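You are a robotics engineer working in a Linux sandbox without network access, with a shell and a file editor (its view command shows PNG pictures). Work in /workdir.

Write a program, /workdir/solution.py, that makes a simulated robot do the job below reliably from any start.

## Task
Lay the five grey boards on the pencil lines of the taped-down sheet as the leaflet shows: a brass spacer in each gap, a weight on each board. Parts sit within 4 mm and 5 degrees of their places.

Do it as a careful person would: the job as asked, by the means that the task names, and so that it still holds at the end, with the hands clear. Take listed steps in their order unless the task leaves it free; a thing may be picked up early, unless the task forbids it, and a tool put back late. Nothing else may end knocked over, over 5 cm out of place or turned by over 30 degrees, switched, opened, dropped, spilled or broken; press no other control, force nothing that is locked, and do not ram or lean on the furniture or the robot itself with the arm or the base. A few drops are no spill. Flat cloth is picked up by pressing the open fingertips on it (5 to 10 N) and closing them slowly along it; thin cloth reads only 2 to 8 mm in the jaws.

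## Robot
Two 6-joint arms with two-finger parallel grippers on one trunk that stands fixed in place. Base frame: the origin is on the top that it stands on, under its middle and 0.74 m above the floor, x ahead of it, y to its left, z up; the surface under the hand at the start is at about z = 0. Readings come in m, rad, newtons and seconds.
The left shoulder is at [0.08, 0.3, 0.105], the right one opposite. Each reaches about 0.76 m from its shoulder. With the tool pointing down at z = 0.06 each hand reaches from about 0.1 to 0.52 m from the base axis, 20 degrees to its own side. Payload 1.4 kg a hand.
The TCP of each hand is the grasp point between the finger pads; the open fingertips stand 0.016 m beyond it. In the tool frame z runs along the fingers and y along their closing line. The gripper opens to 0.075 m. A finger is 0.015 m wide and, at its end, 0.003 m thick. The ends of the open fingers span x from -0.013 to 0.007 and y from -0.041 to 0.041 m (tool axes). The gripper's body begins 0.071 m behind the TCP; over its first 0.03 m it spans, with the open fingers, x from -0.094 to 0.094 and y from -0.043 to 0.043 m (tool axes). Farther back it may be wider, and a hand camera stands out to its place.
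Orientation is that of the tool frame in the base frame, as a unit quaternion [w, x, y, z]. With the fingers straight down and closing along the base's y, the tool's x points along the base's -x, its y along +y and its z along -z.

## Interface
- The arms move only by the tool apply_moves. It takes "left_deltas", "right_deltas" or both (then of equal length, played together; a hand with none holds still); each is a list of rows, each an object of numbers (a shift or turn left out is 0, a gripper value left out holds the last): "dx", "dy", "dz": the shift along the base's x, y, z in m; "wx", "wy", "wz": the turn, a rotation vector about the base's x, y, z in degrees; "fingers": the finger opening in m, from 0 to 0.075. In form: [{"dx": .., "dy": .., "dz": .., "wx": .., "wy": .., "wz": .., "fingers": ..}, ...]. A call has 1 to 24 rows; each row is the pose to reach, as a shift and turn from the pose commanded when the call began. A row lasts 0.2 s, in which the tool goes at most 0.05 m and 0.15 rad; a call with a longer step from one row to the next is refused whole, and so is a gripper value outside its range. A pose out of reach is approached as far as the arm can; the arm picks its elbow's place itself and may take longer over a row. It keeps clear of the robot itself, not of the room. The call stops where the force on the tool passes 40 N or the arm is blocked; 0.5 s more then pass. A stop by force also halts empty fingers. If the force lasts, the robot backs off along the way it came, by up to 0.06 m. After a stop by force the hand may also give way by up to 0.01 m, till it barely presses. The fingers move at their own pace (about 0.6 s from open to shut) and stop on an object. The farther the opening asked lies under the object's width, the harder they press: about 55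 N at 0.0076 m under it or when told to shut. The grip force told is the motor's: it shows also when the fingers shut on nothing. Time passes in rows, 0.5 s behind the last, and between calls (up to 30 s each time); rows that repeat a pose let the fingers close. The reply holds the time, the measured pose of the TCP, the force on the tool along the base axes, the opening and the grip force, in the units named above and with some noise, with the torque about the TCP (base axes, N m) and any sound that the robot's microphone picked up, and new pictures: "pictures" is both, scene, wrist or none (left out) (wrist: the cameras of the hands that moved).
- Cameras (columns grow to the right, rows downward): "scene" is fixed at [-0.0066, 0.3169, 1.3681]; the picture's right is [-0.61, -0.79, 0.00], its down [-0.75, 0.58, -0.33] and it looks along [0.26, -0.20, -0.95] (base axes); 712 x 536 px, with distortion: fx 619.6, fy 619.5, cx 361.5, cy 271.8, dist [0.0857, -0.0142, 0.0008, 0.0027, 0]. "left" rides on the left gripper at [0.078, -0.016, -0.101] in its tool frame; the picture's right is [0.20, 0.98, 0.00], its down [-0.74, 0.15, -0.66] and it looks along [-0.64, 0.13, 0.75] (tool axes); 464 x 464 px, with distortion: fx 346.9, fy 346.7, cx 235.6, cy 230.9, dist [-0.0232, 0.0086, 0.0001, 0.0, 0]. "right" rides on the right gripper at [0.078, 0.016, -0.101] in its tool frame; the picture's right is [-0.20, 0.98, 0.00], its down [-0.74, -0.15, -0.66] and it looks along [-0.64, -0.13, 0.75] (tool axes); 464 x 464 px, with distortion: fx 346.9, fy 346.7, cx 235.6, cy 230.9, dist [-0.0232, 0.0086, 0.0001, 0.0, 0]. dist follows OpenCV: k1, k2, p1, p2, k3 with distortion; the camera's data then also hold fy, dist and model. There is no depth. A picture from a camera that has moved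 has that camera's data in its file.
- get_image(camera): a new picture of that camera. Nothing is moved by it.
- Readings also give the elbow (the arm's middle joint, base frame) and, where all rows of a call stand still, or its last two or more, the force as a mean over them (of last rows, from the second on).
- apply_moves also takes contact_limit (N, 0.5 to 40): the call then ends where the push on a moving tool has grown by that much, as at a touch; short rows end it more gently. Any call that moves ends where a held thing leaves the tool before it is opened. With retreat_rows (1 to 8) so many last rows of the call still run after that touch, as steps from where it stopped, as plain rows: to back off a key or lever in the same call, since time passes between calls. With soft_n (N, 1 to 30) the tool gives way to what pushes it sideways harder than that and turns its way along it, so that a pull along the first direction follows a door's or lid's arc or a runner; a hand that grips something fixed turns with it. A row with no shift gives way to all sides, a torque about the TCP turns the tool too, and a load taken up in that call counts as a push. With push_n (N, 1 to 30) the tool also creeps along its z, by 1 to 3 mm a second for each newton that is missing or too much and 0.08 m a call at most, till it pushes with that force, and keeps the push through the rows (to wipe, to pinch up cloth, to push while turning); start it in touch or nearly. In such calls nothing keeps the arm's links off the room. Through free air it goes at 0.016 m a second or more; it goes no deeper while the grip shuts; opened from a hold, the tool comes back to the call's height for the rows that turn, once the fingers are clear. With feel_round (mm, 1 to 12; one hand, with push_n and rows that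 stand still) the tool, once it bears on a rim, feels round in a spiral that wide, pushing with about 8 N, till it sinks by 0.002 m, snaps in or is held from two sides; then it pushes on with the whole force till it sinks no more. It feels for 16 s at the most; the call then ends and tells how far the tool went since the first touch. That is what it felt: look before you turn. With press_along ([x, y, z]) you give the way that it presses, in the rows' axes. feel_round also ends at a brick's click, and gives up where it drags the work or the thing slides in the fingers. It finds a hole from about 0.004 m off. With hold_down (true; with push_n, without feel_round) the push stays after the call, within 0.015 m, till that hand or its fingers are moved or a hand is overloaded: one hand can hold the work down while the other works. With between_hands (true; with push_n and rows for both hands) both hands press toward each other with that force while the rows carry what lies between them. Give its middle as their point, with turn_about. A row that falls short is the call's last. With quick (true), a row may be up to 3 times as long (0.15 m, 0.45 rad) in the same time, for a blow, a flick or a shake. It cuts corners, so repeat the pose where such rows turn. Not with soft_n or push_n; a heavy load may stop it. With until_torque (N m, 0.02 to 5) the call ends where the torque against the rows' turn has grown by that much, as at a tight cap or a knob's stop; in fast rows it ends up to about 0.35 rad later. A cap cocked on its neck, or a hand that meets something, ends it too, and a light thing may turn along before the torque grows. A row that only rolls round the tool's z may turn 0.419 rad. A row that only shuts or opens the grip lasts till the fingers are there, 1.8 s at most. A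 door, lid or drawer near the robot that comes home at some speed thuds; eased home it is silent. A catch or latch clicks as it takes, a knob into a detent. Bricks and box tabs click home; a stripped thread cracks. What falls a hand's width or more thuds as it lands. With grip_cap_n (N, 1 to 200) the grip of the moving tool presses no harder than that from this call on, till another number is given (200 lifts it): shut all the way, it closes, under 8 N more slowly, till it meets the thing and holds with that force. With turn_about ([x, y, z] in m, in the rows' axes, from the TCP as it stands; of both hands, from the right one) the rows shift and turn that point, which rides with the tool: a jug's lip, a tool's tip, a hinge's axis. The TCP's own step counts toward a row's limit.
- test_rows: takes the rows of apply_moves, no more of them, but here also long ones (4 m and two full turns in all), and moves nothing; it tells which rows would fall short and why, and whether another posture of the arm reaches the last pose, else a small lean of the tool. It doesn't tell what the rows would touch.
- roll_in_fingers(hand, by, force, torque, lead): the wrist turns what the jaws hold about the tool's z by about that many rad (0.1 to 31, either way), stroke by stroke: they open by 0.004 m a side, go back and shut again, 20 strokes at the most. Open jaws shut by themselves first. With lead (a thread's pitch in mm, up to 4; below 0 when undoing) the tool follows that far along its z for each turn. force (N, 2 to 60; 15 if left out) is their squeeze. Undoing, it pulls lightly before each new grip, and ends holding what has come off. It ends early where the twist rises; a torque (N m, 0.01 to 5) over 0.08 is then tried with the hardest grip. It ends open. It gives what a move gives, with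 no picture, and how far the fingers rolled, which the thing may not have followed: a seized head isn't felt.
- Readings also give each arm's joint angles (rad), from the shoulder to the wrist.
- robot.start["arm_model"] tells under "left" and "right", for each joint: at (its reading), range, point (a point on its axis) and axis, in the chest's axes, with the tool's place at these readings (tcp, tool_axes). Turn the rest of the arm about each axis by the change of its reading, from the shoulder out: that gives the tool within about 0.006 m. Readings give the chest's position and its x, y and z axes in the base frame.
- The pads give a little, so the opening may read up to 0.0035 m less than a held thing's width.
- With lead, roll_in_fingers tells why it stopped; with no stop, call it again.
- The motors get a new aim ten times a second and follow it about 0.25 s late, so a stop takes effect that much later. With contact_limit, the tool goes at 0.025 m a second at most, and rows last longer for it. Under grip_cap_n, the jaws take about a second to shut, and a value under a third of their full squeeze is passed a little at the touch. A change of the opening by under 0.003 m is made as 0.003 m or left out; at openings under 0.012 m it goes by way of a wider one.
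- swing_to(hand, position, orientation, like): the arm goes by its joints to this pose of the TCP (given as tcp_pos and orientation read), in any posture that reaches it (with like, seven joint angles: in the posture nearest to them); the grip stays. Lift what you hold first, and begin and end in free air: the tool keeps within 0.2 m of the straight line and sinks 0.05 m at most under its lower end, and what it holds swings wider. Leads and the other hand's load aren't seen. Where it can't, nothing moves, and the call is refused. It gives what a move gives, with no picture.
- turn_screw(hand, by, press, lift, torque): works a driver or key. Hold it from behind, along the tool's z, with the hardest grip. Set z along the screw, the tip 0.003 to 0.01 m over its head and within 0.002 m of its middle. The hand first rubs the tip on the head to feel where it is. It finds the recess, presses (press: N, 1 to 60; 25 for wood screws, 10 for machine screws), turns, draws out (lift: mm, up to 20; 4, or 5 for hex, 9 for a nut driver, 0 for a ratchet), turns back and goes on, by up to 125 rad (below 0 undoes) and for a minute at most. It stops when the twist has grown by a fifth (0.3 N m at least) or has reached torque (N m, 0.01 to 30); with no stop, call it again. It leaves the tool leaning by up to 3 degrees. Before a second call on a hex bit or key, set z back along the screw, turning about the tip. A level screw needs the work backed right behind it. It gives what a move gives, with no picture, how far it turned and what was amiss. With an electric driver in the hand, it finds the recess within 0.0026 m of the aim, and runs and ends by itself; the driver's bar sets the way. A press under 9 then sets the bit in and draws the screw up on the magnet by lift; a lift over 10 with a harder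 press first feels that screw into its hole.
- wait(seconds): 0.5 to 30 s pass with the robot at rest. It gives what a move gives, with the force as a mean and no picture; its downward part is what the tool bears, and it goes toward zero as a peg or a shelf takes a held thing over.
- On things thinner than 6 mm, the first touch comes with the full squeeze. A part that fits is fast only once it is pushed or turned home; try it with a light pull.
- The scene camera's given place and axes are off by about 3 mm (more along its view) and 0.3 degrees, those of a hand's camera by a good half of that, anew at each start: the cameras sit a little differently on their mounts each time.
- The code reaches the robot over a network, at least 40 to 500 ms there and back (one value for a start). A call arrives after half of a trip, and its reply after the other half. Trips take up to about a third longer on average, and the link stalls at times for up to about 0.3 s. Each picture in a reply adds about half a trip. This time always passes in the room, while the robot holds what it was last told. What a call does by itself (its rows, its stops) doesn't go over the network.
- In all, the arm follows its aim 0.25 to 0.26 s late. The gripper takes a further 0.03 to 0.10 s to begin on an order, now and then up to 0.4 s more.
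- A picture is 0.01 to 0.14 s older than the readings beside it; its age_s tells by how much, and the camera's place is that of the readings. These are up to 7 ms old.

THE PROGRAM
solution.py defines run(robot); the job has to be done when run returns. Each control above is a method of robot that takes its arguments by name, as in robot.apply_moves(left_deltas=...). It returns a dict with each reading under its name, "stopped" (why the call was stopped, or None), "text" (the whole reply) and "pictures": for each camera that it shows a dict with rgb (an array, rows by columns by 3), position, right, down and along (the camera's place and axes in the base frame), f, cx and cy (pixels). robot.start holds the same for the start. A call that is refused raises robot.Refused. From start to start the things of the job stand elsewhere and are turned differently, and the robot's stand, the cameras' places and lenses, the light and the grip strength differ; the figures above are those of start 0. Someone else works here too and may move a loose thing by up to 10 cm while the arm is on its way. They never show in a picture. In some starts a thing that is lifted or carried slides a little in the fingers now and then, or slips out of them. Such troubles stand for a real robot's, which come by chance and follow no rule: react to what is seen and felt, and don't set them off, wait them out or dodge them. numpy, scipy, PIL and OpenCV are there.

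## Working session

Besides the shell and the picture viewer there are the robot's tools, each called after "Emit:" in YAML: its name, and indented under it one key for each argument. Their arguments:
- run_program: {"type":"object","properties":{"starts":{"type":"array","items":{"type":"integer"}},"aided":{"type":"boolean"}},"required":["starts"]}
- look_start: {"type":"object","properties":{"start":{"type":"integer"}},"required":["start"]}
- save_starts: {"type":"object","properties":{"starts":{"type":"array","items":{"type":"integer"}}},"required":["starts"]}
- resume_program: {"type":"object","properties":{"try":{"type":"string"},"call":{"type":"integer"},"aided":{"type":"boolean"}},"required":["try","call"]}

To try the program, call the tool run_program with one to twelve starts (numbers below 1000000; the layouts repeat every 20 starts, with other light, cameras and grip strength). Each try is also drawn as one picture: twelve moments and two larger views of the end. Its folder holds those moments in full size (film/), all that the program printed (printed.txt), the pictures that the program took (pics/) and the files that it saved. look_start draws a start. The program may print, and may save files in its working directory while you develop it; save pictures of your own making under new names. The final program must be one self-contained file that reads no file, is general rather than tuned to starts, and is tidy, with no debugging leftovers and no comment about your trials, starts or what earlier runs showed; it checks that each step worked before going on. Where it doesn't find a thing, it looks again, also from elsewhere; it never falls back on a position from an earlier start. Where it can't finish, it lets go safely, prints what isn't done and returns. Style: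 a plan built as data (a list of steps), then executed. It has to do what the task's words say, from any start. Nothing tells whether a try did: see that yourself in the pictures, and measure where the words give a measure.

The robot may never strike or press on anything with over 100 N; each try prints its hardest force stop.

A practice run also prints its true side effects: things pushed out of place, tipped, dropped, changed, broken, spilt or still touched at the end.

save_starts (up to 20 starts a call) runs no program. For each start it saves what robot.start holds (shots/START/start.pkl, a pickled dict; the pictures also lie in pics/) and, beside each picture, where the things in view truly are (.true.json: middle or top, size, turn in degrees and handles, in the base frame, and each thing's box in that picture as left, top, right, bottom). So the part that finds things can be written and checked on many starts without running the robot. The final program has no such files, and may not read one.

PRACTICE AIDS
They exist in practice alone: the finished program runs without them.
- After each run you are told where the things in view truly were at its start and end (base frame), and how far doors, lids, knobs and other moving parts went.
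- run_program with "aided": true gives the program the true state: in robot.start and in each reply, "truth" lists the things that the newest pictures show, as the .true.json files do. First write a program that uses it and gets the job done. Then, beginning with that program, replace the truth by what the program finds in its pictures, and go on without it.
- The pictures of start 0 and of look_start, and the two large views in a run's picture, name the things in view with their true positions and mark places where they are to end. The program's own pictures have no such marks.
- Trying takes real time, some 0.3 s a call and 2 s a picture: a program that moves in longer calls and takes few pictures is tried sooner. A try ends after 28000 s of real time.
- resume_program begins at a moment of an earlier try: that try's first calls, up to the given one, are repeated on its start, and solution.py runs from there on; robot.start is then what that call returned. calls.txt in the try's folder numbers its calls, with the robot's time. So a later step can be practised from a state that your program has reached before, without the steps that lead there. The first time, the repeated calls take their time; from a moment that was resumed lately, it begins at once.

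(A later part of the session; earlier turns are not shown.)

```bash
cd /workdir && cat src/p6_look.py src/p7_plan.py
```

```text
# ---------------------------------------------------------------- looking

GAZE_ANGLE = 21 * DEG
GAZE = about(Y, -GAZE_ANGLE) @ Z  # from the camera past the fingertips, in tool axes
SIGHTINGS = 10


def gazes(arm, targets, distances, bearings, slants, twists=(0,)):
    """Reachable postures that show points from these distances, bearings, slants and twists.

    The bearing is reckoned from the way out of the arm's foot, the slant from straight down.
    """
    choices = grid(range(len(targets)), distances, bearings, slants, twists)
    index, distance, bearing, slant, twist = choices.T
    target = np.asarray(targets)[index.astype(int)]
    out = target - arm.foot[:3, 3]
    hand = (about(Z, np.arctan2(out[:, 1], out[:, 0]) + bearing * DEG)
            @ about(Y, GAZE_ANGLE - slant * DEG) @ DOWN @ about(GAZE, twist * DEG))
    place = target - distance[:, None] * (hand @ GAZE) - hand @ arm.mount()[:3, 3]
    joints, room = arm.solve(pose(hand, place))
    return joints[room > 0.08]


def calibrate(room, arm):
    """Learn an arm's errors from the pencil lines, seen from postures far apart."""
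    joints = gazes(arm, [room.sheet[:3, 3]], (0.25, 0.3, 0.36, 0.42), range(-60, 61, 20),
                   range(25, 61, 8), range(-90, 91, 30))
    risks = room.risk(arm, joints, WIDEST, margin=0.08)
    joints = joints[risks < risks.min() + 2]
    novelty, views = 3 - 0.1 * length(joints - joints.mean(0)), []
    chance = np.random.default_rng(0)
    for _ in range(4 * SIGHTINGS):
        goal = joints[novelty.argmax()]
        novelty = np.minimum(novelty, length((joints - goal) * [1.5, 1, 1, 1, 1, 0.6]))
        try:
            travel(room, arm, goal)
        except NoWay:
            continue
        view = hand_view(arm)
        draws = chance.multivariate_normal(arm.errors.ravel(), arm.doubt,
                                           6 if len(arm.sightings) > 3 else 40)
        guesses = [view.camera @ inverse(arm.camera_at(arm.joints, 0, errors.reshape(-1, 6)))
                   @ room.sheet for errors in draws]
        seen = fit_lines(view, [room.sheet] + guesses)
        if seen is not None:
            views.append(view.but(camera=room.sheet @ inverse(seen) @ view.camera))
            arm.calibrate(views[-1].camera)
        if len(arm.sightings) >= SIGHTINGS and views:
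            arm.white, arm.sight = paper_white(views, room.sheet), view.but(camera=np.eye(4))
            return
    raise Trouble(f"the {arm.name} hand could not make out the pencil lines")


def park(room, arm):
    if length(arm.joints - rest_posture(arm)) > 0.1:
        travel(room, arm, rest_posture(arm), WIDEST)


def survey(room, arm, spots, needs, distances, chance):
    """Views that show spots from several sides, as often as each needs; `needs` is used up."""
    targets = chance.choice(len(spots), 90, p=needs / needs.sum())
    targets = spots[targets] + chance.normal(0, 0.015, (90, 3)) * [1, 1, 0]
    bearings = (-45, -20, 5, 30) + chance.uniform(0, 15, 4)
    joints = gazes(arm, targets, distances, bearings, (18, 32, 46, 58))
    cameras = arm.tool_at(joints) @ arm.mount()
    rays = spots + 0.02 * Z - cameras[:, None, :3, 3]
    sight = arm.sight.shows(rays @ cameras[:, :3, :3])
    rays, away = unit(rays), length(rays)
    worth = sight * np.minimum(distances[-1] / away, 1) ** 2 * np.clip(-1.5 * rays[..., 2], 0, 1)
    views = []
    for _ in range(9 * bool(len(joints))):
        gains = np.minimum(worth, needs).sum(1)
        best = np.argsort(-gains)[:60]
        gains = gains[best] / (1 + room.risk(arm, joints[best], WIDEST, margin=0.04) / 3)
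        if gains.max() < 2:
            break
        chosen = best[gains.argmax()]
        try:
            travel(room, arm, joints[chosen], WIDEST)
        except NoWay:
            worth[length(joints - joints[chosen]) < 0.3] = 0
            continue
        views.append(hand_view(arm))
        carve(room, views[-1])
        needs -= np.minimum(worth[chosen], needs)
        worth *= np.minimum(length(rays - rays[chosen]) / 0.35, 1) ** (worth[chosen] > 0)
    return views


def look_round(room, arms, spots, needs, distances, chance):
    """Survey spots, each with the nearer arm, and take stock of what is there."""
    away = np.array([length(spots - arm.foot[:3, 3]) + 0.08 * arm.side for arm in arms])
    views = []
    for index, arm in enumerate(arms):
        own = needs * (away.argmin(0) == index)
        for _ in range(3):
            if own.sum() > 0.15 * min(needs.sum(), 50):
                park(room, arms[1 - index])
                views += survey(room, arm, spots, own, distances, chance)
    take_stock(room, views, spots[needs > 0])


def search(room, arms, kinds, thoroughness, chance):
    """Look for things of some kinds.

    With growing thoroughness: where the scene camera shows their like (0), also where it does
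    not show the table (1), or all over (2).
    """
    for arm in arms:
        park(room, arm)
    scene = scene_view(arms, room.white)
    carve(room, scene)
    scene = scene.past(room.things)
    spots = carried(room.sheet, grid(np.arange(TABLE_NEAR + 0.02, TABLE_FAR - 0.01, 0.03),
                                     np.arange(TABLE_LEFT - 0.04, -0.75, -0.03), [-SHEET_HEIGHT]))
    away = np.min([length(spots - arm.foot[:3, 3]) for arm in arms], axis=0)
    spots = spots[(away > 0.08) & (away < 0.72) & (spots[:, 0] > -0.08) & (spots[:, 1] > -0.62)]
    patches = spots[:, None] + grid(*[np.linspace(-0.018, 0.018, 7)] * 2, [0.02])
    stuffs = np.any([scene.stuff[kind.stuff] for kind in kinds], axis=0)
    likely = scene.shows(patches, stuffs).mean(1) > 0.08
    hidden = scene.shows(patches, scene.stuff["table"]).mean(1) < 0.7
    needs = np.where(likely, 1.8, 0.8 * np.maximum(thoroughness + hidden - 1, 0))
    if needs.any():
        look_round(room, arms, spots, needs, (0.26, 0.33), chance)


def sight(room, arm):
    """A view from the hand, and the pose that takes true places to those the arm reckons with.

    Over the sheet, the pencil lines and the laid boards tell where the camera truly is.
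    """
    view = hand_view(arm)
    paper = view.shadow([carried(room.sheet, rectangle(PAPER, PAPER))], 3)
    paper &= ~view.shadow([thing.hulls()[0] for thing in room.things if thing.flat], -3)
    view.stuff["brass"] |= view.glare & ~paper
    if not room.ground(arm.tool[:3, 3]) and not view.shows(room.sheet[:3, 3]):
        return view.but(doubt=0.7 * MM), np.eye(4)
    bare = view.past(room.things)
    boards = [(thing, *unblocked(room, [view], thing))
              for thing in room.things if thing.laid and thing.flat]

    def measure(sheet, radius):
        pixels = max(view.pixels_for(radius, arm.tool[:3, 3]), 2.0)
        parts = [line_misses(bare, sheet, round(pixels))]
        for board, own in boards:
            frame = sheet @ inverse(room.sheet) @ board.pose
            parts.append(outline_misses(own, board.kind, frame, round(pixels), sheet[:3, 3])[:3])
        slopes, misses, found = (np.concatenate(column) for column in zip(*parts))
        return slopes, misses, trusted(misses, found, pixels)

    radii = np.array([3.5, 3, 2, 1.5, 0, 0, 0]) * MM
    sheet = refine(room.sheet, measure, [0.3 * DEG] * 3 + [1.5 * MM] * 3, radii)[0]
    drift = sheet @ inverse(room.sheet)
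    return view.but(camera=inverse(drift) @ view.camera, doubt=0.25 * MM), drift


def two_sides(arm, thing, joints, costs, apart):
    """Of postures with their costs, two that show a thing from different sides; the better last."""
    cameras = arm.tool_at(joints) @ arm.mount()
    rays = unit(thing.middle - cameras[:, :3, 3])
    shown = arm.sight.shows(carried(inverse(cameras), balls_on(thing.hulls())[:, :3])).mean(1)
    facing = np.abs(rays @ thing.pose[:3, 2]) if thing.kind.stuff == "card" else 1
    costs = costs + 15 * (1 - shown) + 40 * np.maximum(0.45 - facing, 0)
    best = costs[0].argmin()
    other = (costs[-1] + 40 * np.maximum(apart - length(rays - rays[best]), 0)).argmin()
    return costs[0, best], joints[[other, best]]


def close_ups(room, arm, thing, tool):
    """Two postures that show a thing; the second is so near a tool pose that it errs alike."""
    back, tilt, swing = grid((0.03, 0.055, 0.08, 0.11), np.arange(-24, 37, 12) * DEG,
                             np.arange(-24, 25, 12) * DEG).T
    out = unit((thing.middle - arm.foot[:3, 3]) * [1, 1, 0])
    rotations = turn(np.outer(tilt, np.cross(out, Z)) + np.outer(swing, out))
    joints, slack = arm.solve(turned(tool @ shift(np.outer(-back, Z)), tool[:3, 3], rotations))
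    costs = room.risk(arm, joints, WIDEST) + TOUCH * (slack < 0.04) + 6 * np.hypot(tilt, swing)
    return two_sides(arm, thing, joints, costs + np.outer([50, 10], back), 0.3)[1]


def overlooks(room, arm, thing):
    """A cost and two postures that show a thing steeply, along with what lies round it."""
    joints = gazes(arm, [thing.middle], (0.19, 0.23), range(-60, 61, 20), range(8, 60, 10),
                   (-30, 0, 30))
    if not len(joints):
        return np.inf, joints
    rays = unit(thing.middle - (arm.tool_at(joints) @ arm.mount())[:, :3, 3])
    sight_lines = thing.middle - rays[:, None] * [[0.03], [0.045], [0.06]]
    hidden = room.clearance(sight_lines, thing).min(1) < 0.005
    costs = (room.risk(arm, joints, WIDEST) + 5 * hidden + 20 * (1 + rays[:, 2])
             + length(joints - arm.joints))
    return two_sides(arm, thing, joints, costs[None], 0.5)


def locate(room, arm, thing, postures, reach=0.015, height=0.004):
    """Measure a thing closely from some postures; gives the drift of the last look.

    A thing that is not there is struck from the room.
    """
    views, thing.laid = [], False
    for joints in postures:
        travel(room, arm, joints, WIDEST)
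        view, drift = sight(room, arm)
        views.append(view)
    views[-1].doubt = 0.1 * MM
    frame, borne = fit(thing, unblocked(room, views, thing), rest_spread(thing.kind, height), reach)
    if borne < 0.5:
        room.things.remove(thing)
        raise Trouble(f"the {thing.kind.name} is not where it was thought to be")
    thing.pose, thing.measured = frame, True
    return drift


# ---------------------------------------------------------------- choosing how to move a thing

APPROACH, LIFT, RELAY_COST = 0.028, 0.022, 12
TIP_HALF_WIDTH = 7.2 * MM


@dataclass(eq=False)
class Grip:
    """A tool pose in a thing's frame, the width between the pads and the opening to come with."""
    tool: np.ndarray
    width: float
    opening: float
    cost: float


def from_above(point, lowest, yaw, pitch):
    """A tool pose aimed at a point, with the fingertips reaching down to a given height."""
    rotation = about(Z, yaw * DEG) @ about(Y, -pitch * DEG) @ DOWN
    tips = grid(FINGER[0, 3:], [0], FINGER[0, :1]) @ rotation[2]
    ahead = rotation[:, 2]
    return pose(rotation, point + ahead * (lowest - point[2] - tips.min()) / ahead[2])


def side_grips(kind, point, width, lowest, yaw=90, cost=6):
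    """Grips for a thing that lies on its side; at a yaw of 0 they close along its height."""
    rest = kind.rests[-1]
    return [Grip(inverse(rest) @ from_above(carried(rest, point), lowest, way, pitch), width,
                 min(width + 0.022, WIDEST), cost + (pitch / 25) ** 2)
            for way in (yaw, yaw + 180) for pitch in range(-45, 46, 15)]


def weight_grips(kind):
    by_knob = [Grip(from_above(0.04 * Z, 0.03, 0, pitch), 0.018, 0.04, (pitch / 25) ** 2)
               for pitch in (-45, -30, -15, 0, 10, 20, 30, 38, 45, 50, 55, 60)]
    diameter = kind.solids[0].size[0]
    return (by_knob + side_grips(kind, 0.016 * Z, diameter, 0.006)
            + side_grips(kind, 0.022 * Z, 0.0435, diameter / 2 - 0.008, 0, 25))


def spacer_grips():
    ways = [(0, 0.012, 0.04, 0), (0, 0.012, 0.028, 3), (90, 0.026, 0.048, 6)]
    lowest = {pitch: np.interp(pitch, [35, 52], [0.008, 0.013])
              for pitch in (-40, -28, -18, -9, 0, 9, 18, 28, 36, 43, 48, 52)}
    square = [Grip(from_above(0.018 * Z, low, yaw, pitch), width, opening, cost + (pitch / 25) ** 2)
              for yaw, width, opening, cost in ways for pitch, low in lowest.items()]
    askew = [Grip(from_above(0.018 * Z, lowest[pitch], yaw, pitch), 0.02, 0.048,
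                  20 + 20 * abs(np.sin(2 * yaw * DEG)))
             for yaw in (-75, -60, -45, -30, -15, 15, 30, 45, 60, 75) for pitch in (43, 48, 52)]
    by_handle = side_grips(SPACER, 0.0175 * Z, 0.026, 0.002)
    by_plate = [grip for end in (-X, X)
                for grip in side_grips(SPACER, 0.028 * end + 0.003 * Z, 0.004, 0.007, 0, 25)]
    return square + askew + by_handle + by_plate


def edge_grips():
    return [Grip(from_above(along * X, -0.005, 0, pitch), WALL_HEIGHT, 0.066,
                 (pitch / 15) ** 2 + (along / 0.015) ** 2)
            for along in (-0.03, -0.015, 0, 0.015, 0.03) for pitch in range(-30, 41, 10)]


def face_grips():
    ways = grid(np.linspace(-0.048, 0.048, 5), range(-50, 51, 10), (-7, -4, 0, 4, 7))
    return [Grip(pose(about(Z, lean * DEG) @ about(X, (90 + askew) * DEG),
                      [along, FLOOR_SIZE[1] / 2 - 0.003, 0]),
                 BOARD, 0.04, (lean / 25) ** 2 + (along / 0.02) ** 2 + askew ** 2 / 4)
            for along, lean, askew in ways]


def pushing_grips(kind, outward):
    """Both fingertips on the ground, touching the edge of a flat board that faces some way.

    They stand nearly upright, for slanting fingers would ride up on the board.
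    """
    half, span = np.abs([outward, np.cross(outward, Z)]) @ kind.solids[0].size * [0.5, 1]
    opening, grips = min(span - 0.014, WIDEST), []
    for flip, pitch in ((0, 0), (0, 7), (0, 14), (0, 20), (180, 0), (180, 4)):
        tool = from_above(0 * X, -BOARD / 2, np.arctan2(outward[1], outward[0]) / DEG + flip, pitch)
        tip = carried(tool, FINGER[0, 0] * Z)
        grips.append(Grip(shift((half + TIP_HALF_WIDTH - tip @ outward) * outward) @ tool,
                          opening, opening, (pitch / 12) ** 2 + flip / 60))
    return grips


def fitting(kind, grips):
    """The grips in which the open hand is clear of the thing itself."""
    def away(grip):
        points = carried(grip.tool, hand_balls(1, grip.opening, np.arange(16, -66, -1))[:, :3])
        return min(solid.distance(points).min() for solid in kind.solids)

    return [grip for grip in grips if away(grip) > 0.002]


GRIPS = {kind: fitting(kind, grips) for kind, grips in [
    (LARGE_WEIGHT, weight_grips(LARGE_WEIGHT)), (SMALL_WEIGHT, weight_grips(SMALL_WEIGHT)),
    (SPACER, spacer_grips()), (LONG_WALL, edge_grips()), (SHORT_WALL, edge_grips()),
    (FLOOR, face_grips())]}


def access(room, arm, tools, openings, thing):
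    """What it costs an arm to come in to tool poses and to rise from them."""
    tips = fingertips(tools, 0.05)
    lifts = np.clip((room.ground(tips) + 0.003 - tips[..., 2]).max(-1), 0, 0.006)
    if thing.kind.stuff == "card":
        lifts = 0.008 * (tools[..., 2, 3] < 0.08)
    tools = shift(np.multiply.outer(lifts, Z)) @ tools
    inner, outer, upper = (arm.solve(frames) for frames in
                           (tools, tools @ shift(0, 0, -0.018), shift(0, 0, LIFT) @ tools))
    slack = np.min([inner[1], outer[1], upper[1]], axis=0)
    costs, openings = np.full(slack.shape, np.inf), np.broadcast_to(openings, slack.shape)
    for opening in np.unique(openings[slack > 0.015]):
        chosen = (slack > 0.015) & (openings == opening)
        risks = [room.risk(arm, joints[chosen], opening, ignore=thing)
                 for joints, _ in (inner, outer)]
        costs[chosen] = np.maximum(*risks) + 0.3 / slack[chosen]
    return np.where(costs < TOUCH, costs, np.inf)


def grip_costs(room, arm, thing, frames, grips, letting_go=False):
    """For each pose of a thing and each grip, the least cost and the tool pose that has it."""
    frames = np.asarray(frames)[:, None] @ thing.kind.symmetries
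    tools = frames[:, :, None] @ [grip.tool for grip in grips]
    if letting_go:
        openings = [release_opening(thing.kind, grip.width) for grip in grips]
        costs = access(room, arm, tools, openings, thing)
    else:
        costs = access(room, arm, tools, [g.opening for g in grips], thing)
        costs += [g.cost for g in grips]
    best = costs.argmin(1)[:, None]
    return costs.min(1), np.take_along_axis(tools, best[..., None, None], 1)[:, 0]


def release_opening(kind, width):
    return min(width + (0.005 if kind.stuff == "card" else 0.01), WIDEST)


def set_downs(kind, goal, exact=True):
    """Poses in which a thing may be let go so that it comes to lie at a goal, with their costs.

    The floor board is set on one edge; what is only parked may rock upright by itself.
    """
    if kind is FLOOR:
        rims = [goal[:3, :3] @ (way * [*FLOOR_SIZE, 0]) / 2 for way in (X, Y, -X, -Y)]
        tilts = [(rim, angle) for rim in rims for angle in (24, 30)]
    elif kind is SPACER and not exact and goal[2, 2] > 0.9:
        tilts = [(goal[:3, 1] * sign * 0.006, angle) for sign, angle in ((1, 0), (1, 25), (-1, 25))]
    else:
        return goal[None], np.zeros(1)
    frames = [turned(goal, goal[:3, 3] + rim, about(unit(np.cross(Z, rim)), angle * DEG))
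              for rim, angle in tilts]
    return np.array(frames), np.array([angle / 4 for _, angle in tilts])


def drop_costs(room, arm, thing, goal, grips, exact=True):
    frames, extra = set_downs(thing.kind, goal, exact)
    return (grip_costs(room, arm, thing, frames, grips, True)[0] + extra[:, None]).min(0)


def relay_spots(room, thing, lying):
    """Free places on the corners of the sheet, where a thing can be parked and taken anew."""
    yaws = range(0, 360, 45) if lying else range(0, 180, 30 if thing.kind is SPACER else 180)
    corners = shift(grid([-0.108, 0.108], [-0.105, 0.105], [0]))
    spots = corners[:, None] @ pose(about(Z, np.array(yaws) * DEG))
    others = [other.middle for other in room.things if other is not thing and not other.laid]
    return [spot @ thing.kind.rests[-lying] for spot in room.sheet @ spots.reshape(-1, 4, 4)
            if all(length(middle - spot[:3, 3]) > 0.075 for middle in others)]


@dataclass
class Move:
    """Which arm takes which thing how, and where it puts it; `final` unless it is only parked."""
    cost: float
    arm: Arm
    thing: Thing
    grip: Grip
    tool: np.ndarray
    goal: np.ndarray
    final: bool

    def __lt__(self, other):
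        return self.cost < other.cost


def best_move(room, arms, things, goal, whim):
    """The easiest way to bring one of some like things to a goal, or nearer to it.

    `whim(arm, grips)` gives further costs, so that what went wrong is not tried again and again.
    """
    model, moves = things[0], []
    grips = GRIPS[model.kind]
    picks = {(arm, thing): grip_costs(room, arm, thing, [thing.pose], grips)
             for arm in arms for thing in things}
    to_go = {arm: np.full(len(grips), np.inf) for arm in arms}

    def offer(target, further):
        for arm in arms:
            drops = drop_costs(room, arm, model, target, grips, target is goal) + further
            to_go[arm] = np.minimum(to_go[arm], drops)
            for thing in things:
                costs, tools = picks[arm, thing]
                total = costs[0] + drops + whim(arm, grips)
                best = total.argmin()
                moves.append(Move(total[best], arm, thing, grips[best], tools[0, best],
                                  target, target is goal))

    offer(goal, 0)
    easiest_pick = min(costs.min() for costs, _ in picks.values())
    ideal = easiest_pick + min(costs.min() for costs in to_go.values())
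    for lying, bearable in ((0, ideal + RELAY_COST), (1, 80)):
        if model.kind.stuff != "card" and ideal < np.inf and min(moves).cost > bearable:
            spots = relay_spots(room, model, lying)
            onward = RELAY_COST + np.min([grip_costs(room, arm, model, spots, grips)[0] + to_go[arm]
                                          for arm in arms], axis=(0, 2))
            for index in np.argsort(onward):
                if easiest_pick + onward[index] + 1 < min(moves).cost:
                    offer(spots[index], onward[index])
    if min(moves).cost == np.inf:
        raise Trouble(f"no way was found to move a {model.kind.name}")
    return min(moves)
```

```bash
cd /workdir && cat src/p4_view.py; cat t121.py; cat dl.py
```

```text
# ---------------------------------------------------------------- pictures

BLOWN = 248  # a pixel's value above this may have been cut off
TABLE_TONE = np.array([0.508, 0.53, 0.546])  # the table's colour against the paper's


def sample(image, pixels):
    """Values of an image at fractional pixel positions (column, row)."""
    where = [pixels[..., 1], pixels[..., 0]]
    if image.ndim == 3:
        return np.stack([sample(image[..., i], pixels) for i in range(image.shape[2])], -1)
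    return ndimage.map_coordinates(image, where, order=1, mode="nearest", output=np.float32)


def balanced(rgb, white):
    """Colours against the paper's; a channel that is blown out is made up from the others."""
    blown, rgb = rgb > BLOWN, rgb.astype(np.float32) / np.float32(white)
    rgb = np.where(blown, rgb.max(2, keepdims=True), rgb)
    red, green, blue = np.moveaxis(rgb, 2, 0)
    rgb[..., 0] = np.maximum(red, blown[..., 0] * np.minimum(2 * green - blue, 1.09 * green))
    return rgb


def materials(rgb):
    """Which pixels show which material, judged by their colour against the paper's."""
    red, green, blue = np.moveaxis(np.log(cv2.GaussianBlur(rgb, (0, 0), 1.1) + 0.02), 2, 0)
    warm, tint = red - blue, green - (red + blue) / 2
    brass = tint > np.maximum(0.125, 0.035 + 0.15 * warm)
    iron = (tint > 0.038) & (warm < np.interp(green, [-1.5, -1], [0.45, 0.15])) & (green < -0.8)
    return {"brass": brass & ~iron, "iron": iron,
            "card": (warm > 0.095) & (warm < 0.27) & (np.abs(tint - 0.015) < 0.03),
            "wood": (warm > 0.35) & ~brass,
            "table": (warm < -0.025) & (tint < 0.035) & (green > -1.15)}


class View:
    """A picture with the true pose of its camera, which may be off by about `doubt`.

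    `free` marks the pixels that are not blocked, at first by the hulls of the hand.
    """

    def __init__(self, picture, camera, white=None, hand=(), doubt=2 * MM):
        self.picture, self.camera, self.doubt = picture, camera, doubt
        rgb = balanced(picture["rgb"], BLOWN if white is None else white)
        self.smooth, self.stuff = cv2.GaussianBlur(rgb, (0, 0), 0.6), materials(rgb)
        self.shade = np.log(cv2.GaussianBlur(rgb.mean(2), (0, 0), 0.7) + 0.02)
        self.glare = picture["rgb"][..., :2].min(2) > BLOWN
        self.free = np.pad(~self.shadow(hand, 4)[2:-2, 2:-2], 2)

    def but(self, **changes):
        view = copy.copy(self)
        view.__dict__.update(changes)
        return view

    def past(self, things):
        """The view without what these things cover."""
        hulls = [hull for thing in things for hull in thing.hulls()]
        return self.but(free=self.free & ~self.shadow(hulls, 3))

    @property
    def place(self):
        return self.camera[:3, 3]

    def pixels_for(self, size, point):
        return size * self.picture["f"] / length(point - self.place)

    def local(self, points):
        return (points - self.place) @ self.camera[:3, :3]

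    def project(self, points):
        local, lens = self.local(points), self.picture
        x, y = np.moveaxis(np.clip(local[..., :2] / np.maximum(local[..., 2:], 1e-4), -2, 2), -1, 0)
        k1, k2, p1, p2, k3 = lens["dist"]
        r2 = np.minimum(x * x + y * y, 1.5)
        scale = 1 + r2 * (k1 + r2 * (k2 + r2 * k3))
        return np.stack([
            (x * scale + 2 * p1 * x * y + p2 * (r2 + 2 * x * x)) * lens["f"] + lens["cx"],
            (y * scale + 2 * p2 * x * y + p1 * (r2 + 2 * y * y)) * lens["fy"] + lens["cy"]], -1)

    def slopes(self, points, normals, pivot):
        """How far points move along picture directions as their thing turns and shifts."""
        local = self.local(points)
        inward = -(normals * local[:, :2]).sum(1) / local[:, 2]
        pull = np.c_[normals, inward] * self.picture["f"] / local[:, 2:] @ self.camera[:3, :3].T
        return np.hstack([np.cross(points - pivot, pull), pull])

    def shadow(self, hulls, grow=0):
        """The pixels that convex hulls cover."""
        mask = np.zeros(self.shade.shape, np.uint8)
        for hull in hulls:
            if self.local(hull)[:, 2].max() > 0:
                outline = cv2.convexHull(self.project(hull).astype(np.float32))
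                cv2.fillConvexPoly(mask, np.rint(outline * 16).astype(np.int32), 1, shift=4)
        kernel = cv2.getStructuringElement(cv2.MORPH_ELLIPSE, (2 * abs(grow) + 1,) * 2)
        return (cv2.dilate if grow > 0 else cv2.erode)(mask, kernel) > 0

    @staticmethod
    def on(mask, pixels):
        """A mask's values at pixel positions; outside the picture, those of its rim."""
        column, row = np.moveaxis(np.rint(pixels).astype(int), -1, 0)
        return mask[np.clip(row, 0, mask.shape[0] - 1), np.clip(column, 0, mask.shape[1] - 1)]

    def shows(self, points, mask=True):
        """Whether points lie on free pixels, or on those free pixels that a mask marks."""
        return self.on(self.free & mask, self.project(points))


def hand_view(arm):
    picture = arm.robot.get_image(camera=arm.name)["pictures"][arm.name]
    arm.note(camera_pose(picture) @ inverse(arm.nominal_mount))
    tool, reach = arm.tool, arm.side * (arm.width / 2 + np.array([-0.034, 0.03]))
    hulls = [*finger_hulls(arm.width), grid([-0.02, 0.008], reach, [-0.074, -0.063]),
             grid([-0.094, 0.004], [-0.048, 0.048], [-0.1, -0.071])]
    return View(picture, tool @ arm.mount(), arm.white, [carried(tool, hull) for hull in hulls])


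def arm_hulls(arm):
    """Rough hulls round the links and the hand of an arm."""
    places = np.vstack([0 * X, forward(arm.side, arm.joints)[1][1:5]]) + arm.foot[:3, 3]
    ball = 0.042 * unit(grid(*[(-1, 0, 1)] * 3))
    hand = carried(arm.tool, HAND_BALLS[:, :3] * [1, arm.side, 1])[:, None] + 0.5 * ball
    return [*(np.vstack([a + ball, b + ball]) for a, b in zip(places, places[1:])),
            np.vstack(hand), *(carried(arm.tool, hull) for hull in finger_hulls(arm.width))]


def scene_view(arms, white=None):
    picture = arms[0].robot.get_image(camera="scene")["pictures"]["scene"]
    hulls = [hull for arm in arms for hull in arm_hulls(arm)]
    return View(picture, camera_pose(picture), white, hulls, 5 * MM)


def paper_white(views, sheet):
    """The paper's colour in one camera's views; where it is blown out, the table's tells it."""
    spots = grid(np.arange(-0.35, 0.16, 0.01), np.arange(-0.35, 0.35, 0.01), [0])
    points, out = carried(sheet, spots), np.abs(spots).max(1)
    colours = np.array([sample(view.picture["rgb"], view.project(points)) for view in views])
    shown = np.array([view.shows(points) for view in views])
    paper = np.vstack([colours[shown & (out < 0.125)], [200] * 3])
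    white = np.median(paper[paper.sum(1) >= np.percentile(paper.sum(1), 60)], axis=0)
    red, green, blue = np.moveaxis(colours / white, -1, 0)
    table = shown & (out > MAT / 2 + 0.01) & (green > 0.4) & (green < 0.8) & (red < 1.08 * blue)
    if white.max() < BLOWN or not table.any():
        return white
    return np.median(colours[table], axis=0) / TABLE_TONE


def refine(start, measure, spread, reaches):
    """Fit a pose to picture measurements, which are sought less and less far from it.

    `spread` tells how far the pose may well be turned and shifted, and goes on for any further
    unknowns. `measure(pose, reach, *further)` gives slopes, misses and weights.
    """
    change, hold = np.zeros(len(spread)), 1 / np.asarray(spread) ** 2
    for reach in reaches:
        slopes, misses, weights = measure(nudged(start, change[:6]), reach, *change[6:])
        change += np.linalg.solve(slopes.T * weights @ slopes + np.diag(hold),
                                  slopes.T * weights @ misses - hold * change)
    return nudged(start, change[:6]), change[6:]


def edge_points(corners, spacing, spare=0.05):
    """Points along the sides of a polygon, and the direction of their side."""
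    points, ways = [], []
    for a, b in zip(corners, np.roll(corners, -1, axis=0)):
        count = max(int(length(b - a) / spacing), 2)
        points.append(a + np.linspace(spare, 1 - spare, count)[:, None] * (b - a))
        ways.append(np.tile(unit(b - a), (count, 1)))
    return np.vstack(points), np.vstack(ways)


def rectangle(x, y, z=0.0):
    return np.array([[-x, -y, 2 * z], [x, -y, 2 * z], [x, y, 2 * z], [-x, y, 2 * z]]) / 2


def across(view, points, ways):
    """Pixels of edge points, with unit vectors along and across the edge in the picture."""
    pixels = view.project(points)
    along = unit(view.project(points + MM * ways) - pixels)
    return pixels, along, along[:, ::-1] * [1, -1]


# ---------------------------------------------------------------- the sheet

FLOOR_SIZE, WALL_HEIGHT, GAP, BOARD = (0.13, 0.11), 0.05, 0.006, 0.0023
PENCIL = 0.5 * MM


def sheet_marks():
    """Points on the pencil lines and on the paper's rim, and the directions of their lines."""
    x, y = FLOOR_SIZE
    out = GAP + WALL_HEIGHT / 2
    outlines = [(0, 0, x, y)]
    outlines += [(0, sign * (y / 2 + out), x, WALL_HEIGHT) for sign in (-1, 1)]
    outlines += [(sign * (x / 2 + out), 0, WALL_HEIGHT, y) for sign in (-1, 1)]
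    lines = [edge_points(rectangle(a + PENCIL, b + PENCIL) + [u, v, 0], 0.003)
             for u, v, a, b in outlines]
    lines.append(edge_points(rectangle(PAPER, PAPER), 0.004, 0.12))
    return [np.vstack(column) for column in zip(*lines)]


LINE_POINTS, LINE_WAYS = sheet_marks()
ON_RIM = np.abs(LINE_POINTS).max(1) > PAPER / 2 - MM


def find_sheet(view):
    """The rough pose of the white sheet on its dark mat, or None."""
    step = 0.003
    xs, ys = np.arange(-0.1, 0.8, step), np.arange(-0.65, 0.65, step)
    pixels = view.project(grid(xs, ys, [SHEET_HEIGHT])).reshape(len(xs), len(ys), 2)
    seen = view.on(view.free, pixels).astype(np.float32)
    layers = np.dstack([sample(view.shade, pixels) * seen, seen])
    offsets = grid(*[np.arange(-76, 77) * step] * 2, [0])

    def under(band):
        """The mean shade under a band round each spot, and the share of the band that is seen."""
        sums = cv2.filter2D(layers, -1, (band / band.sum()).astype(np.float32),
                            borderType=cv2.BORDER_CONSTANT)
        return sums[..., 0] / np.maximum(sums[..., 1], 0.01), sums[..., 1]

    best = (0.55, None)
    for yaw in np.arange(-45, 45) * DEG:
        ring = np.abs(offsets @ about(Z, yaw)).max(1).reshape(153, 153)
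        paper, share = under(np.abs(ring - PAPER / 2 + 0.006) < 0.006)
        mat, _ = under((ring > PAPER / 2) & (ring < MAT / 2 - 0.003))
        score = (paper - mat) * np.sqrt(share.clip(0)) * (share > 0.35)
        i, j = np.unravel_index(score.argmax(), score.shape)
        if score[i, j] > best[0]:
            best = score[i, j], pose(about(Z, yaw), [xs[i], ys[j], SHEET_HEIGHT])
    return best[1]


def line_misses(view, sheet, reach):
    """For the pencil lines in a view: slopes, misses in pixels, and where a line was found."""
    points, offsets = carried(sheet, LINE_POINTS), np.arange(-reach - 3, reach + 3.1, 0.5)
    pixels, along, normals = across(view, points, LINE_WAYS @ sheet[:3, :3].T)
    scan = pixels[:, None] + offsets[:, None] * normals[:, None]
    profile = np.mean([sample(view.shade, scan + k * along[:, None]) for k in range(-2, 3)], 0)
    light = np.exp(2 * (profile[ON_RIM] - profile[ON_RIM].max(1, keepdims=True)))
    profile[ON_RIM] = -0.6 * np.gradient(light, axis=1)  # so the rim's step makes a dip, too
    free = ndimage.minimum_filter1d(view.on(view.free, scan), 13, axis=1)[:, 6:-6]
    sides = np.minimum(profile[:, :-12], profile[:, 12:])
    bare = np.abs(profile[:, :-12] - profile[:, 12:]) < 0.1
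    dark = (sides - profile[:, 6:-6]) * (free & bare)
    best, rows = dark.argmax(1), np.arange(len(points))
    window = best[:, None] + np.arange(13)
    core = sides[rows, best, None] - 0.3 * dark[rows, best, None] - profile[rows[:, None], window]
    core = np.maximum(core, 0)
    misses = (core * offsets[window]).sum(1) / (core.sum(1) + 1e-9)
    return view.slopes(points, normals, sheet[:3, 3]), misses, dark[rows, best] > 0.03


def fit_lines(view, guesses):
    """The pose at which the bare sheet's rim and pencil lines appear in a view, or None."""
    def field(marks, shown):
        """For each pixel: whether it could show a mark, and the distance and way to the nearest."""
        away = ndimage.distance_transform_edt(~marks)
        return np.dstack([shown, away, *np.gradient(-cv2.GaussianBlur(away, (0, 0), 1))[::-1]])

    shade = view.shade - np.percentile(view.shade, 90)
    ground = cv2.morphologyEx(shade, cv2.MORPH_CLOSE, np.ones((7, 7)))
    paper = ndimage.binary_erosion((ground > -0.7) & view.free, np.ones((7, 7)))
    pencil = field(paper & (ground - shade > 0.06), paper & ~view.glare)
    rim = field((shade > -0.45) & (ndimage.minimum_filter(shade * view.free, 5) < -0.9), view.free)
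    on_rim = ON_RIM[::3, None]

    def probe(sheet):
        points = carried(sheet, LINE_POINTS[::3])
        pixels = view.project(points)
        return points, *np.where(on_rim, sample(rim, pixels), sample(pencil, pixels)).T

    def roughly(sheet, reach):
        points, shown, misses, *ways = probe(sheet)
        weights = shown / (1 + (misses / reach) ** 2) ** 2 / reach ** 2
        return view.slopes(points, np.transpose(ways), sheet[:3, 3]), misses, weights

    def agreement(sheet):
        _, shown, misses, *_ = probe(sheet)
        return shown @ (np.exp(-misses ** 2 / 2) - 0.4)

    def finely(sheet, reach):
        slopes, misses, found = line_misses(view, sheet, max(reach, 1))
        return slopes, misses, 10 * found / (1 + (misses / reach) ** 2)

    spread = [0.06] * 3 + [0.03] * 3
    reaches = (20, 12, 8, 5, 4, 3, 2, 2, 1.5)
    tries = [refine(guess, roughly, spread, reaches)[0] for guess in guesses]
    sheet = refine(max(tries, key=agreement), finely, spread, (2, 1, 1, 0.5, 0.5))[0]
    slopes, misses, found = line_misses(view, sheet, 1)
    matched = found & (np.abs(misses) < 0.5)
    points = carried(sheet, LINE_POINTS)
    due = np.where(ON_RIM, view.shows(points), view.shows(points, ~view.glare)) | matched
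    doubt = np.linalg.inv(slopes.T * matched @ slopes + np.eye(6)).diagonal()[:3].sum() ** 0.5
    return sheet if matched.sum() > 0.65 * due.sum() and doubt < 0.16 * DEG else None


from dl import *
ims=[]
for run,i in (('029_start171',114),('029_start171',115),('029_start171',117),('029_start174',76)):
    v=rview(run,i); row=[]
    for sg,k,th in((.8,7,.025),(.8,7,.04)):
        s=cv2.GaussianBlur(v.shade,(0,0),sg); seam=cv2.morphologyEx(s,cv2.MORPH_BLACKHAT,cv2.getStructuringElement(cv2.MORPH_ELLIPSE,(k,k)))
        im=show(v); im[v.stuff['card']&(seam>th)]=(255,0,0); row.append(im[:300])
    print(np.percentile(seam[ndimage.binary_erosion(v.stuff['card'],iterations=6)],[50,90,99])*100); ims.append(np.vstack(row))
cv2.imwrite('v/a.png',np.hstack(ims)[...,::-1])
import os
R=[]
for n in sorted(int(x) for x in os.listdir('shots')):
    s=pickle.load(open(f'shots/{n}/start.pkl','rb'))
    for c in('left','right'):
        v=View(s['pictures'][c],np.eye(4)); g=cv2.GaussianBlur(v.shade,(0,0),.8); seam=cv2.morphologyEx(g,cv2.MORPH_BLACKHAT,cv2.getStructuringElement(cv2.MORPH_ELLIPSE,(7,7)))
        m=(v.shade>-.9)&(v.shade<-.1); raw=v.picture['rgb'].mean(2); gr=length(np.dstack(np.gradient(raw))); g2=length(np.dstack(np.gradient(cv2.GaussianBlur(raw,(0,0),2))))
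        R.append([n,c=='left',np.percentile(seam[m],50)*100,np.percentile(gr,99.7)/np.percentile(g2,99.7)])
R=np.array(R); print(np.percentile(R[:,2:],[0,10,50,90,100],axis=0).T); print('noisy',R[np.argsort(-R[:,2])[:6]].tolist()); print('blurred',R[np.argsort(R[:,3])[:6]].round(2).tolist())
import pickle,glob,json,time,sys
for _f in sorted(glob.glob('/workdir/src/p*.py')): exec(compile(open(_f).read(),_f,'exec'))
import lib0
from lib0 import sheetof
from plot import scatter
np.set_printoptions(precision=2,suppress=True,linewidth=170)
def alltruth(n):
    out=[]
    for f in glob.glob(f'/workdir/shots/{n%20}/pics/*.true.json'):
        for t in json.load(open(f))['things']:
            if not any(o['name']==t['name'] and length(np.array(o['centre'])-t['centre'])<0.004 for o in out): out.append(t)
    return out
SHEETS=[(.375,.06),(.375,.16),(.375,.16),(.375,.16),(.325,.01),(.375,.26),(.225,.16),(.325,.21),(.375,.06),(.375,.06),(.375,.01),(.375,.26),(.375,.06),(.375,.26),(.375,.16),(.375,.06),(.275,.11),(.275,.21),(.325,.06),(.375,.26)]
def toworld(sheet,n): return sheet@inverse(shift(*SHEETS[n%20],SHEET_HEIGHT))
def mkview(e,white=None):
    p=dict(e['picture'],rgb=cv2.imdecode(e['picture']['rgb'],1)); v=View(p,e['camera'],e['white'] if white is None else white,e['hand']); v.tag=e['tag']; v.name=e['name']; v.e=e; return v
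class FakeRobot:
    def __init__(s,n): s.start=pickle.load(open(f'/workdir/shots/{n%20}/start.pkl','rb'))
def mkarms(n,d=None):
    arms=[Arm(FakeRobot(n),k) for k in('left','right')]
    for a in arms:
        if d and a.name in d: a.errors=d[a.name]['errors']; a.nominal_mount=d[a.name]['mount']; a.white=d[a.name]['white']
    return arms
def loadrun(run):
    d=pickle.load(open(f'/workdir/runs/{run}/data.pkl','rb')); n=int(run.split('start')[1]); V=[]
    for e in d['views']:
        if e['tag']=='cal': continue
        v=mkview(e)
        if e['name']=='scene': v=mkview(e,paper_white(v,d['sheet'])); v.doubt=0.005
        V.append(v)
    W=toworld(d['sheet'],n); T=alltruth(n)
    for t in T: t['at']=carried(W,t['centre'])
    return d,V,T
def show(v,gamma=0.75): return (255*np.clip(v.smooth*0.9,0,1)**gamma).astype(np.uint8)
RUNS=[f'007_start{n}' for n in (0,1,3,5,10,11,12,13,16,18)]
KN={'grey floor board':FLOOR,'long wall board':LONG_WALL,'short wall board':SHORT_WALL,'brass spacer':SPACER,'large iron weight':LARGE_WEIGHT,'small iron weight':SMALL_WEIGHT}
KK={k.name:k for k in KN.values()}
def bbmid(th):
    c=np.vstack([s.corners for s in th.kind.solids]); return carried(th.pose,(c.min(0)+c.max(0))/2)
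def overlay(v,things,ctr=None,half=60,z=3,col=(255,0,0)):
    c=np.array([232,232.]) if ctr is None else v.project(ctr); x0,y0=(c-half).round()
    A=np.array([[z,0,(-x0+.5)*z-.5],[0,z,(-y0+.5)*z-.5]]); im=cv2.warpAffine(show(v),A,(int(2*half*z),)*2,flags=cv2.INTER_CUBIC)
    for th in things:
        for st,rows in outline(v,th.kind,th.pose,2).items():
            for u in v.project(rows[:,:3])@A[:,:2].T+A[:,2]: cv2.circle(im,tuple(np.rint(u*16).astype(int)),14,col,-1,cv2.LINE_AA,4)
    return im
def compare(things,T):
    used=set(); out=[]
    for t in T:
        if t['name'] not in KN: continue
        c=[th for th in things if th.kind is KN[t['name']] and length(bbmid(th)-t['at'])<0.03]
        if not c: out.append(f"MISS {t['name']} {t['centre']}"); continue
        th=c[0]; used.add(th); e=(bbmid(th)-t['at'])*1e3; tilt=np.degrees(np.arccos(min(1,abs(th.pose[2,2]) if th.kind.stuff=='card' else th.pose[2,2])))
        if length(e)>4 or abs(tilt-t['tilt'])>8: out.append(f"{th.kind.name} {e.round(1)} {round(tilt)} {t['tilt']}")
    for th in things:
        if th not in used: out.append(f"EXTRA {th.kind.name} {(th.middle*1e3).round()}")
    return '; '.join(out)
def heightmap(room,things=()):
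    h=np.zeros(ROOM_CELLS[:2]); ij=np.rint((room.unseen-ROOM_CORNER)/CELL).astype(int); np.maximum.at(h,(ij[:,0],ij[:,1]),room.unseen[:,2])
    im=cv2.applyColorMap(np.clip(h/0.3*255,0,255).astype(np.uint8),cv2.COLORMAP_TURBO)[::-1,::-1,::-1]; im=cv2.resize(im,None,fx=3,fy=3,interpolation=cv2.INTER_NEAREST).copy()
    px=lambda P:np.rint(np.c_[(ROOM_CELLS[1]-.5-(P[:,1]-ROOM_CORNER[1])/CELL)*3,(ROOM_CELLS[0]-.5-(P[:,0]-ROOM_CORNER[0])/CELL)*3]).astype(np.int32)
    cv2.polylines(im,[px(carried(room.sheet,rectangle(MAT,MAT)))],True,(255,255,255))
    for th in room.things: cv2.polylines(im,[cv2.convexHull(px(np.vstack(th.hulls())))],True,(255,255,0))
    return im
def runtruth(d,upto=10**9):
    out=[]
    for e in d['views'][:upto]:
        for t in e['truth'] or []:
            if not any(o['name']==t['name'] and length(np.array(o['centre'])-t['centre'])<0.004 for o in out): out.append(dict(t))
    return out
def firstsurvey(run):
    d=pickle.load(open(f'/workdir/runs/{run}/data.pkl','rb')); n=int(run.split('start')[1]); E=d['views']
    i0=max(i for i,e in enumerate(E) if e['tag']=='calibrate')+1; i1=i0+1
    while i1<len(E) and E[i1]['tag']=='look_round': i1+=1
    sc=mkview(E[i0]); sc=mkview(E[i0],paper_white(sc,d['sheet'])); sc.doubt=0.005
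    T=runtruth(d,i1); W=toworld(d['sheet'],n)
    for t in T: t['at']=carried(W,t['centre'])
    V=[mkview(e) for e in E[i0+1:i1]]
    for i,v in enumerate(V): v.index=i0+1+i
    return d,sc,V,T
_D={}
def data(run):
    import os,gzip; f=f'/workdir/runs/{run}/data.pkl'
    if run not in _D: _D[run]=pickle.load(open(f,'rb') if os.path.exists(f) else gzip.open(f[:-8]+'small.gz'))
    return _D[run]
def rview(run,i):
    d=data(run); e=d['views'][i]; v=mkview(e); v.index=i; v.run=run
    if 'drift' in e: v.camera=inverse(e['drift'])@v.camera
    v.W=toworld(d['sheet'],int(run.split('start')[1])); return v
def truething(v,kind,near):
    c=[t for t in v.e['truth'] if KN.get(t['name']) is kind]
    if not c: return None
    t=min(c,key=lambda t:length(carried(v.W,t['centre'])-near)); at=carried(v.W,t['centre'])
    if length(at-near)>0.03: return None
    R=v.W[:3,:3]@about(Z,(t['yaw']+90)*DEG)
    if kind is FLOOR and t['tilt']>60: R=R@about(X,90*DEG)
    th=Thing(kind,pose(R)); th.pose[:3,3]+=at-bbmid(th); th.t=t; return th
def jobat(run,call):
    """offline job restored at the checkpoint nearest to a call"""
    d=data(run); n=int(run.split('start')[1]); k=min(d['points'],key=lambda c:abs(c-call)); p=pickle.loads(d['points'][k]); job=Job(FakeRobot(n))
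    for a,e,(pic,free) in zip(job.arms,p['arms'],p['sights']):
        a.__dict__.update(e); a.sight=View(dict(pic,rgb=np.zeros((464,464,3),np.uint8)),np.eye(4)); a.sight.free=np.unpackbits(free)[:464*464].reshape(464,464)>0
    job.room=Room(p['sheet'],job.arms,p['white']); job.room.full=np.unpackbits(p['full'])[:job.room.full.size].reshape(ROOM_CELLS)>0
    job.room.things=[Thing(KK[nm],*e) for nm,*e in p['things']]; job.layout=Layout(p['sheet']); job.layout.parts={PLAN[k]:job.room.things[i] for k,i in p['parts'].items()}
    return job
def listing(room): return '; '.join('%s %s t%.0f'%(t.kind.name[0]+t.kind.name.split()[-1][:2],(t.middle*1e3).round(),np.arccos(min(1,abs(t.pose[2,2])))/DEG) for t in room.things)
```

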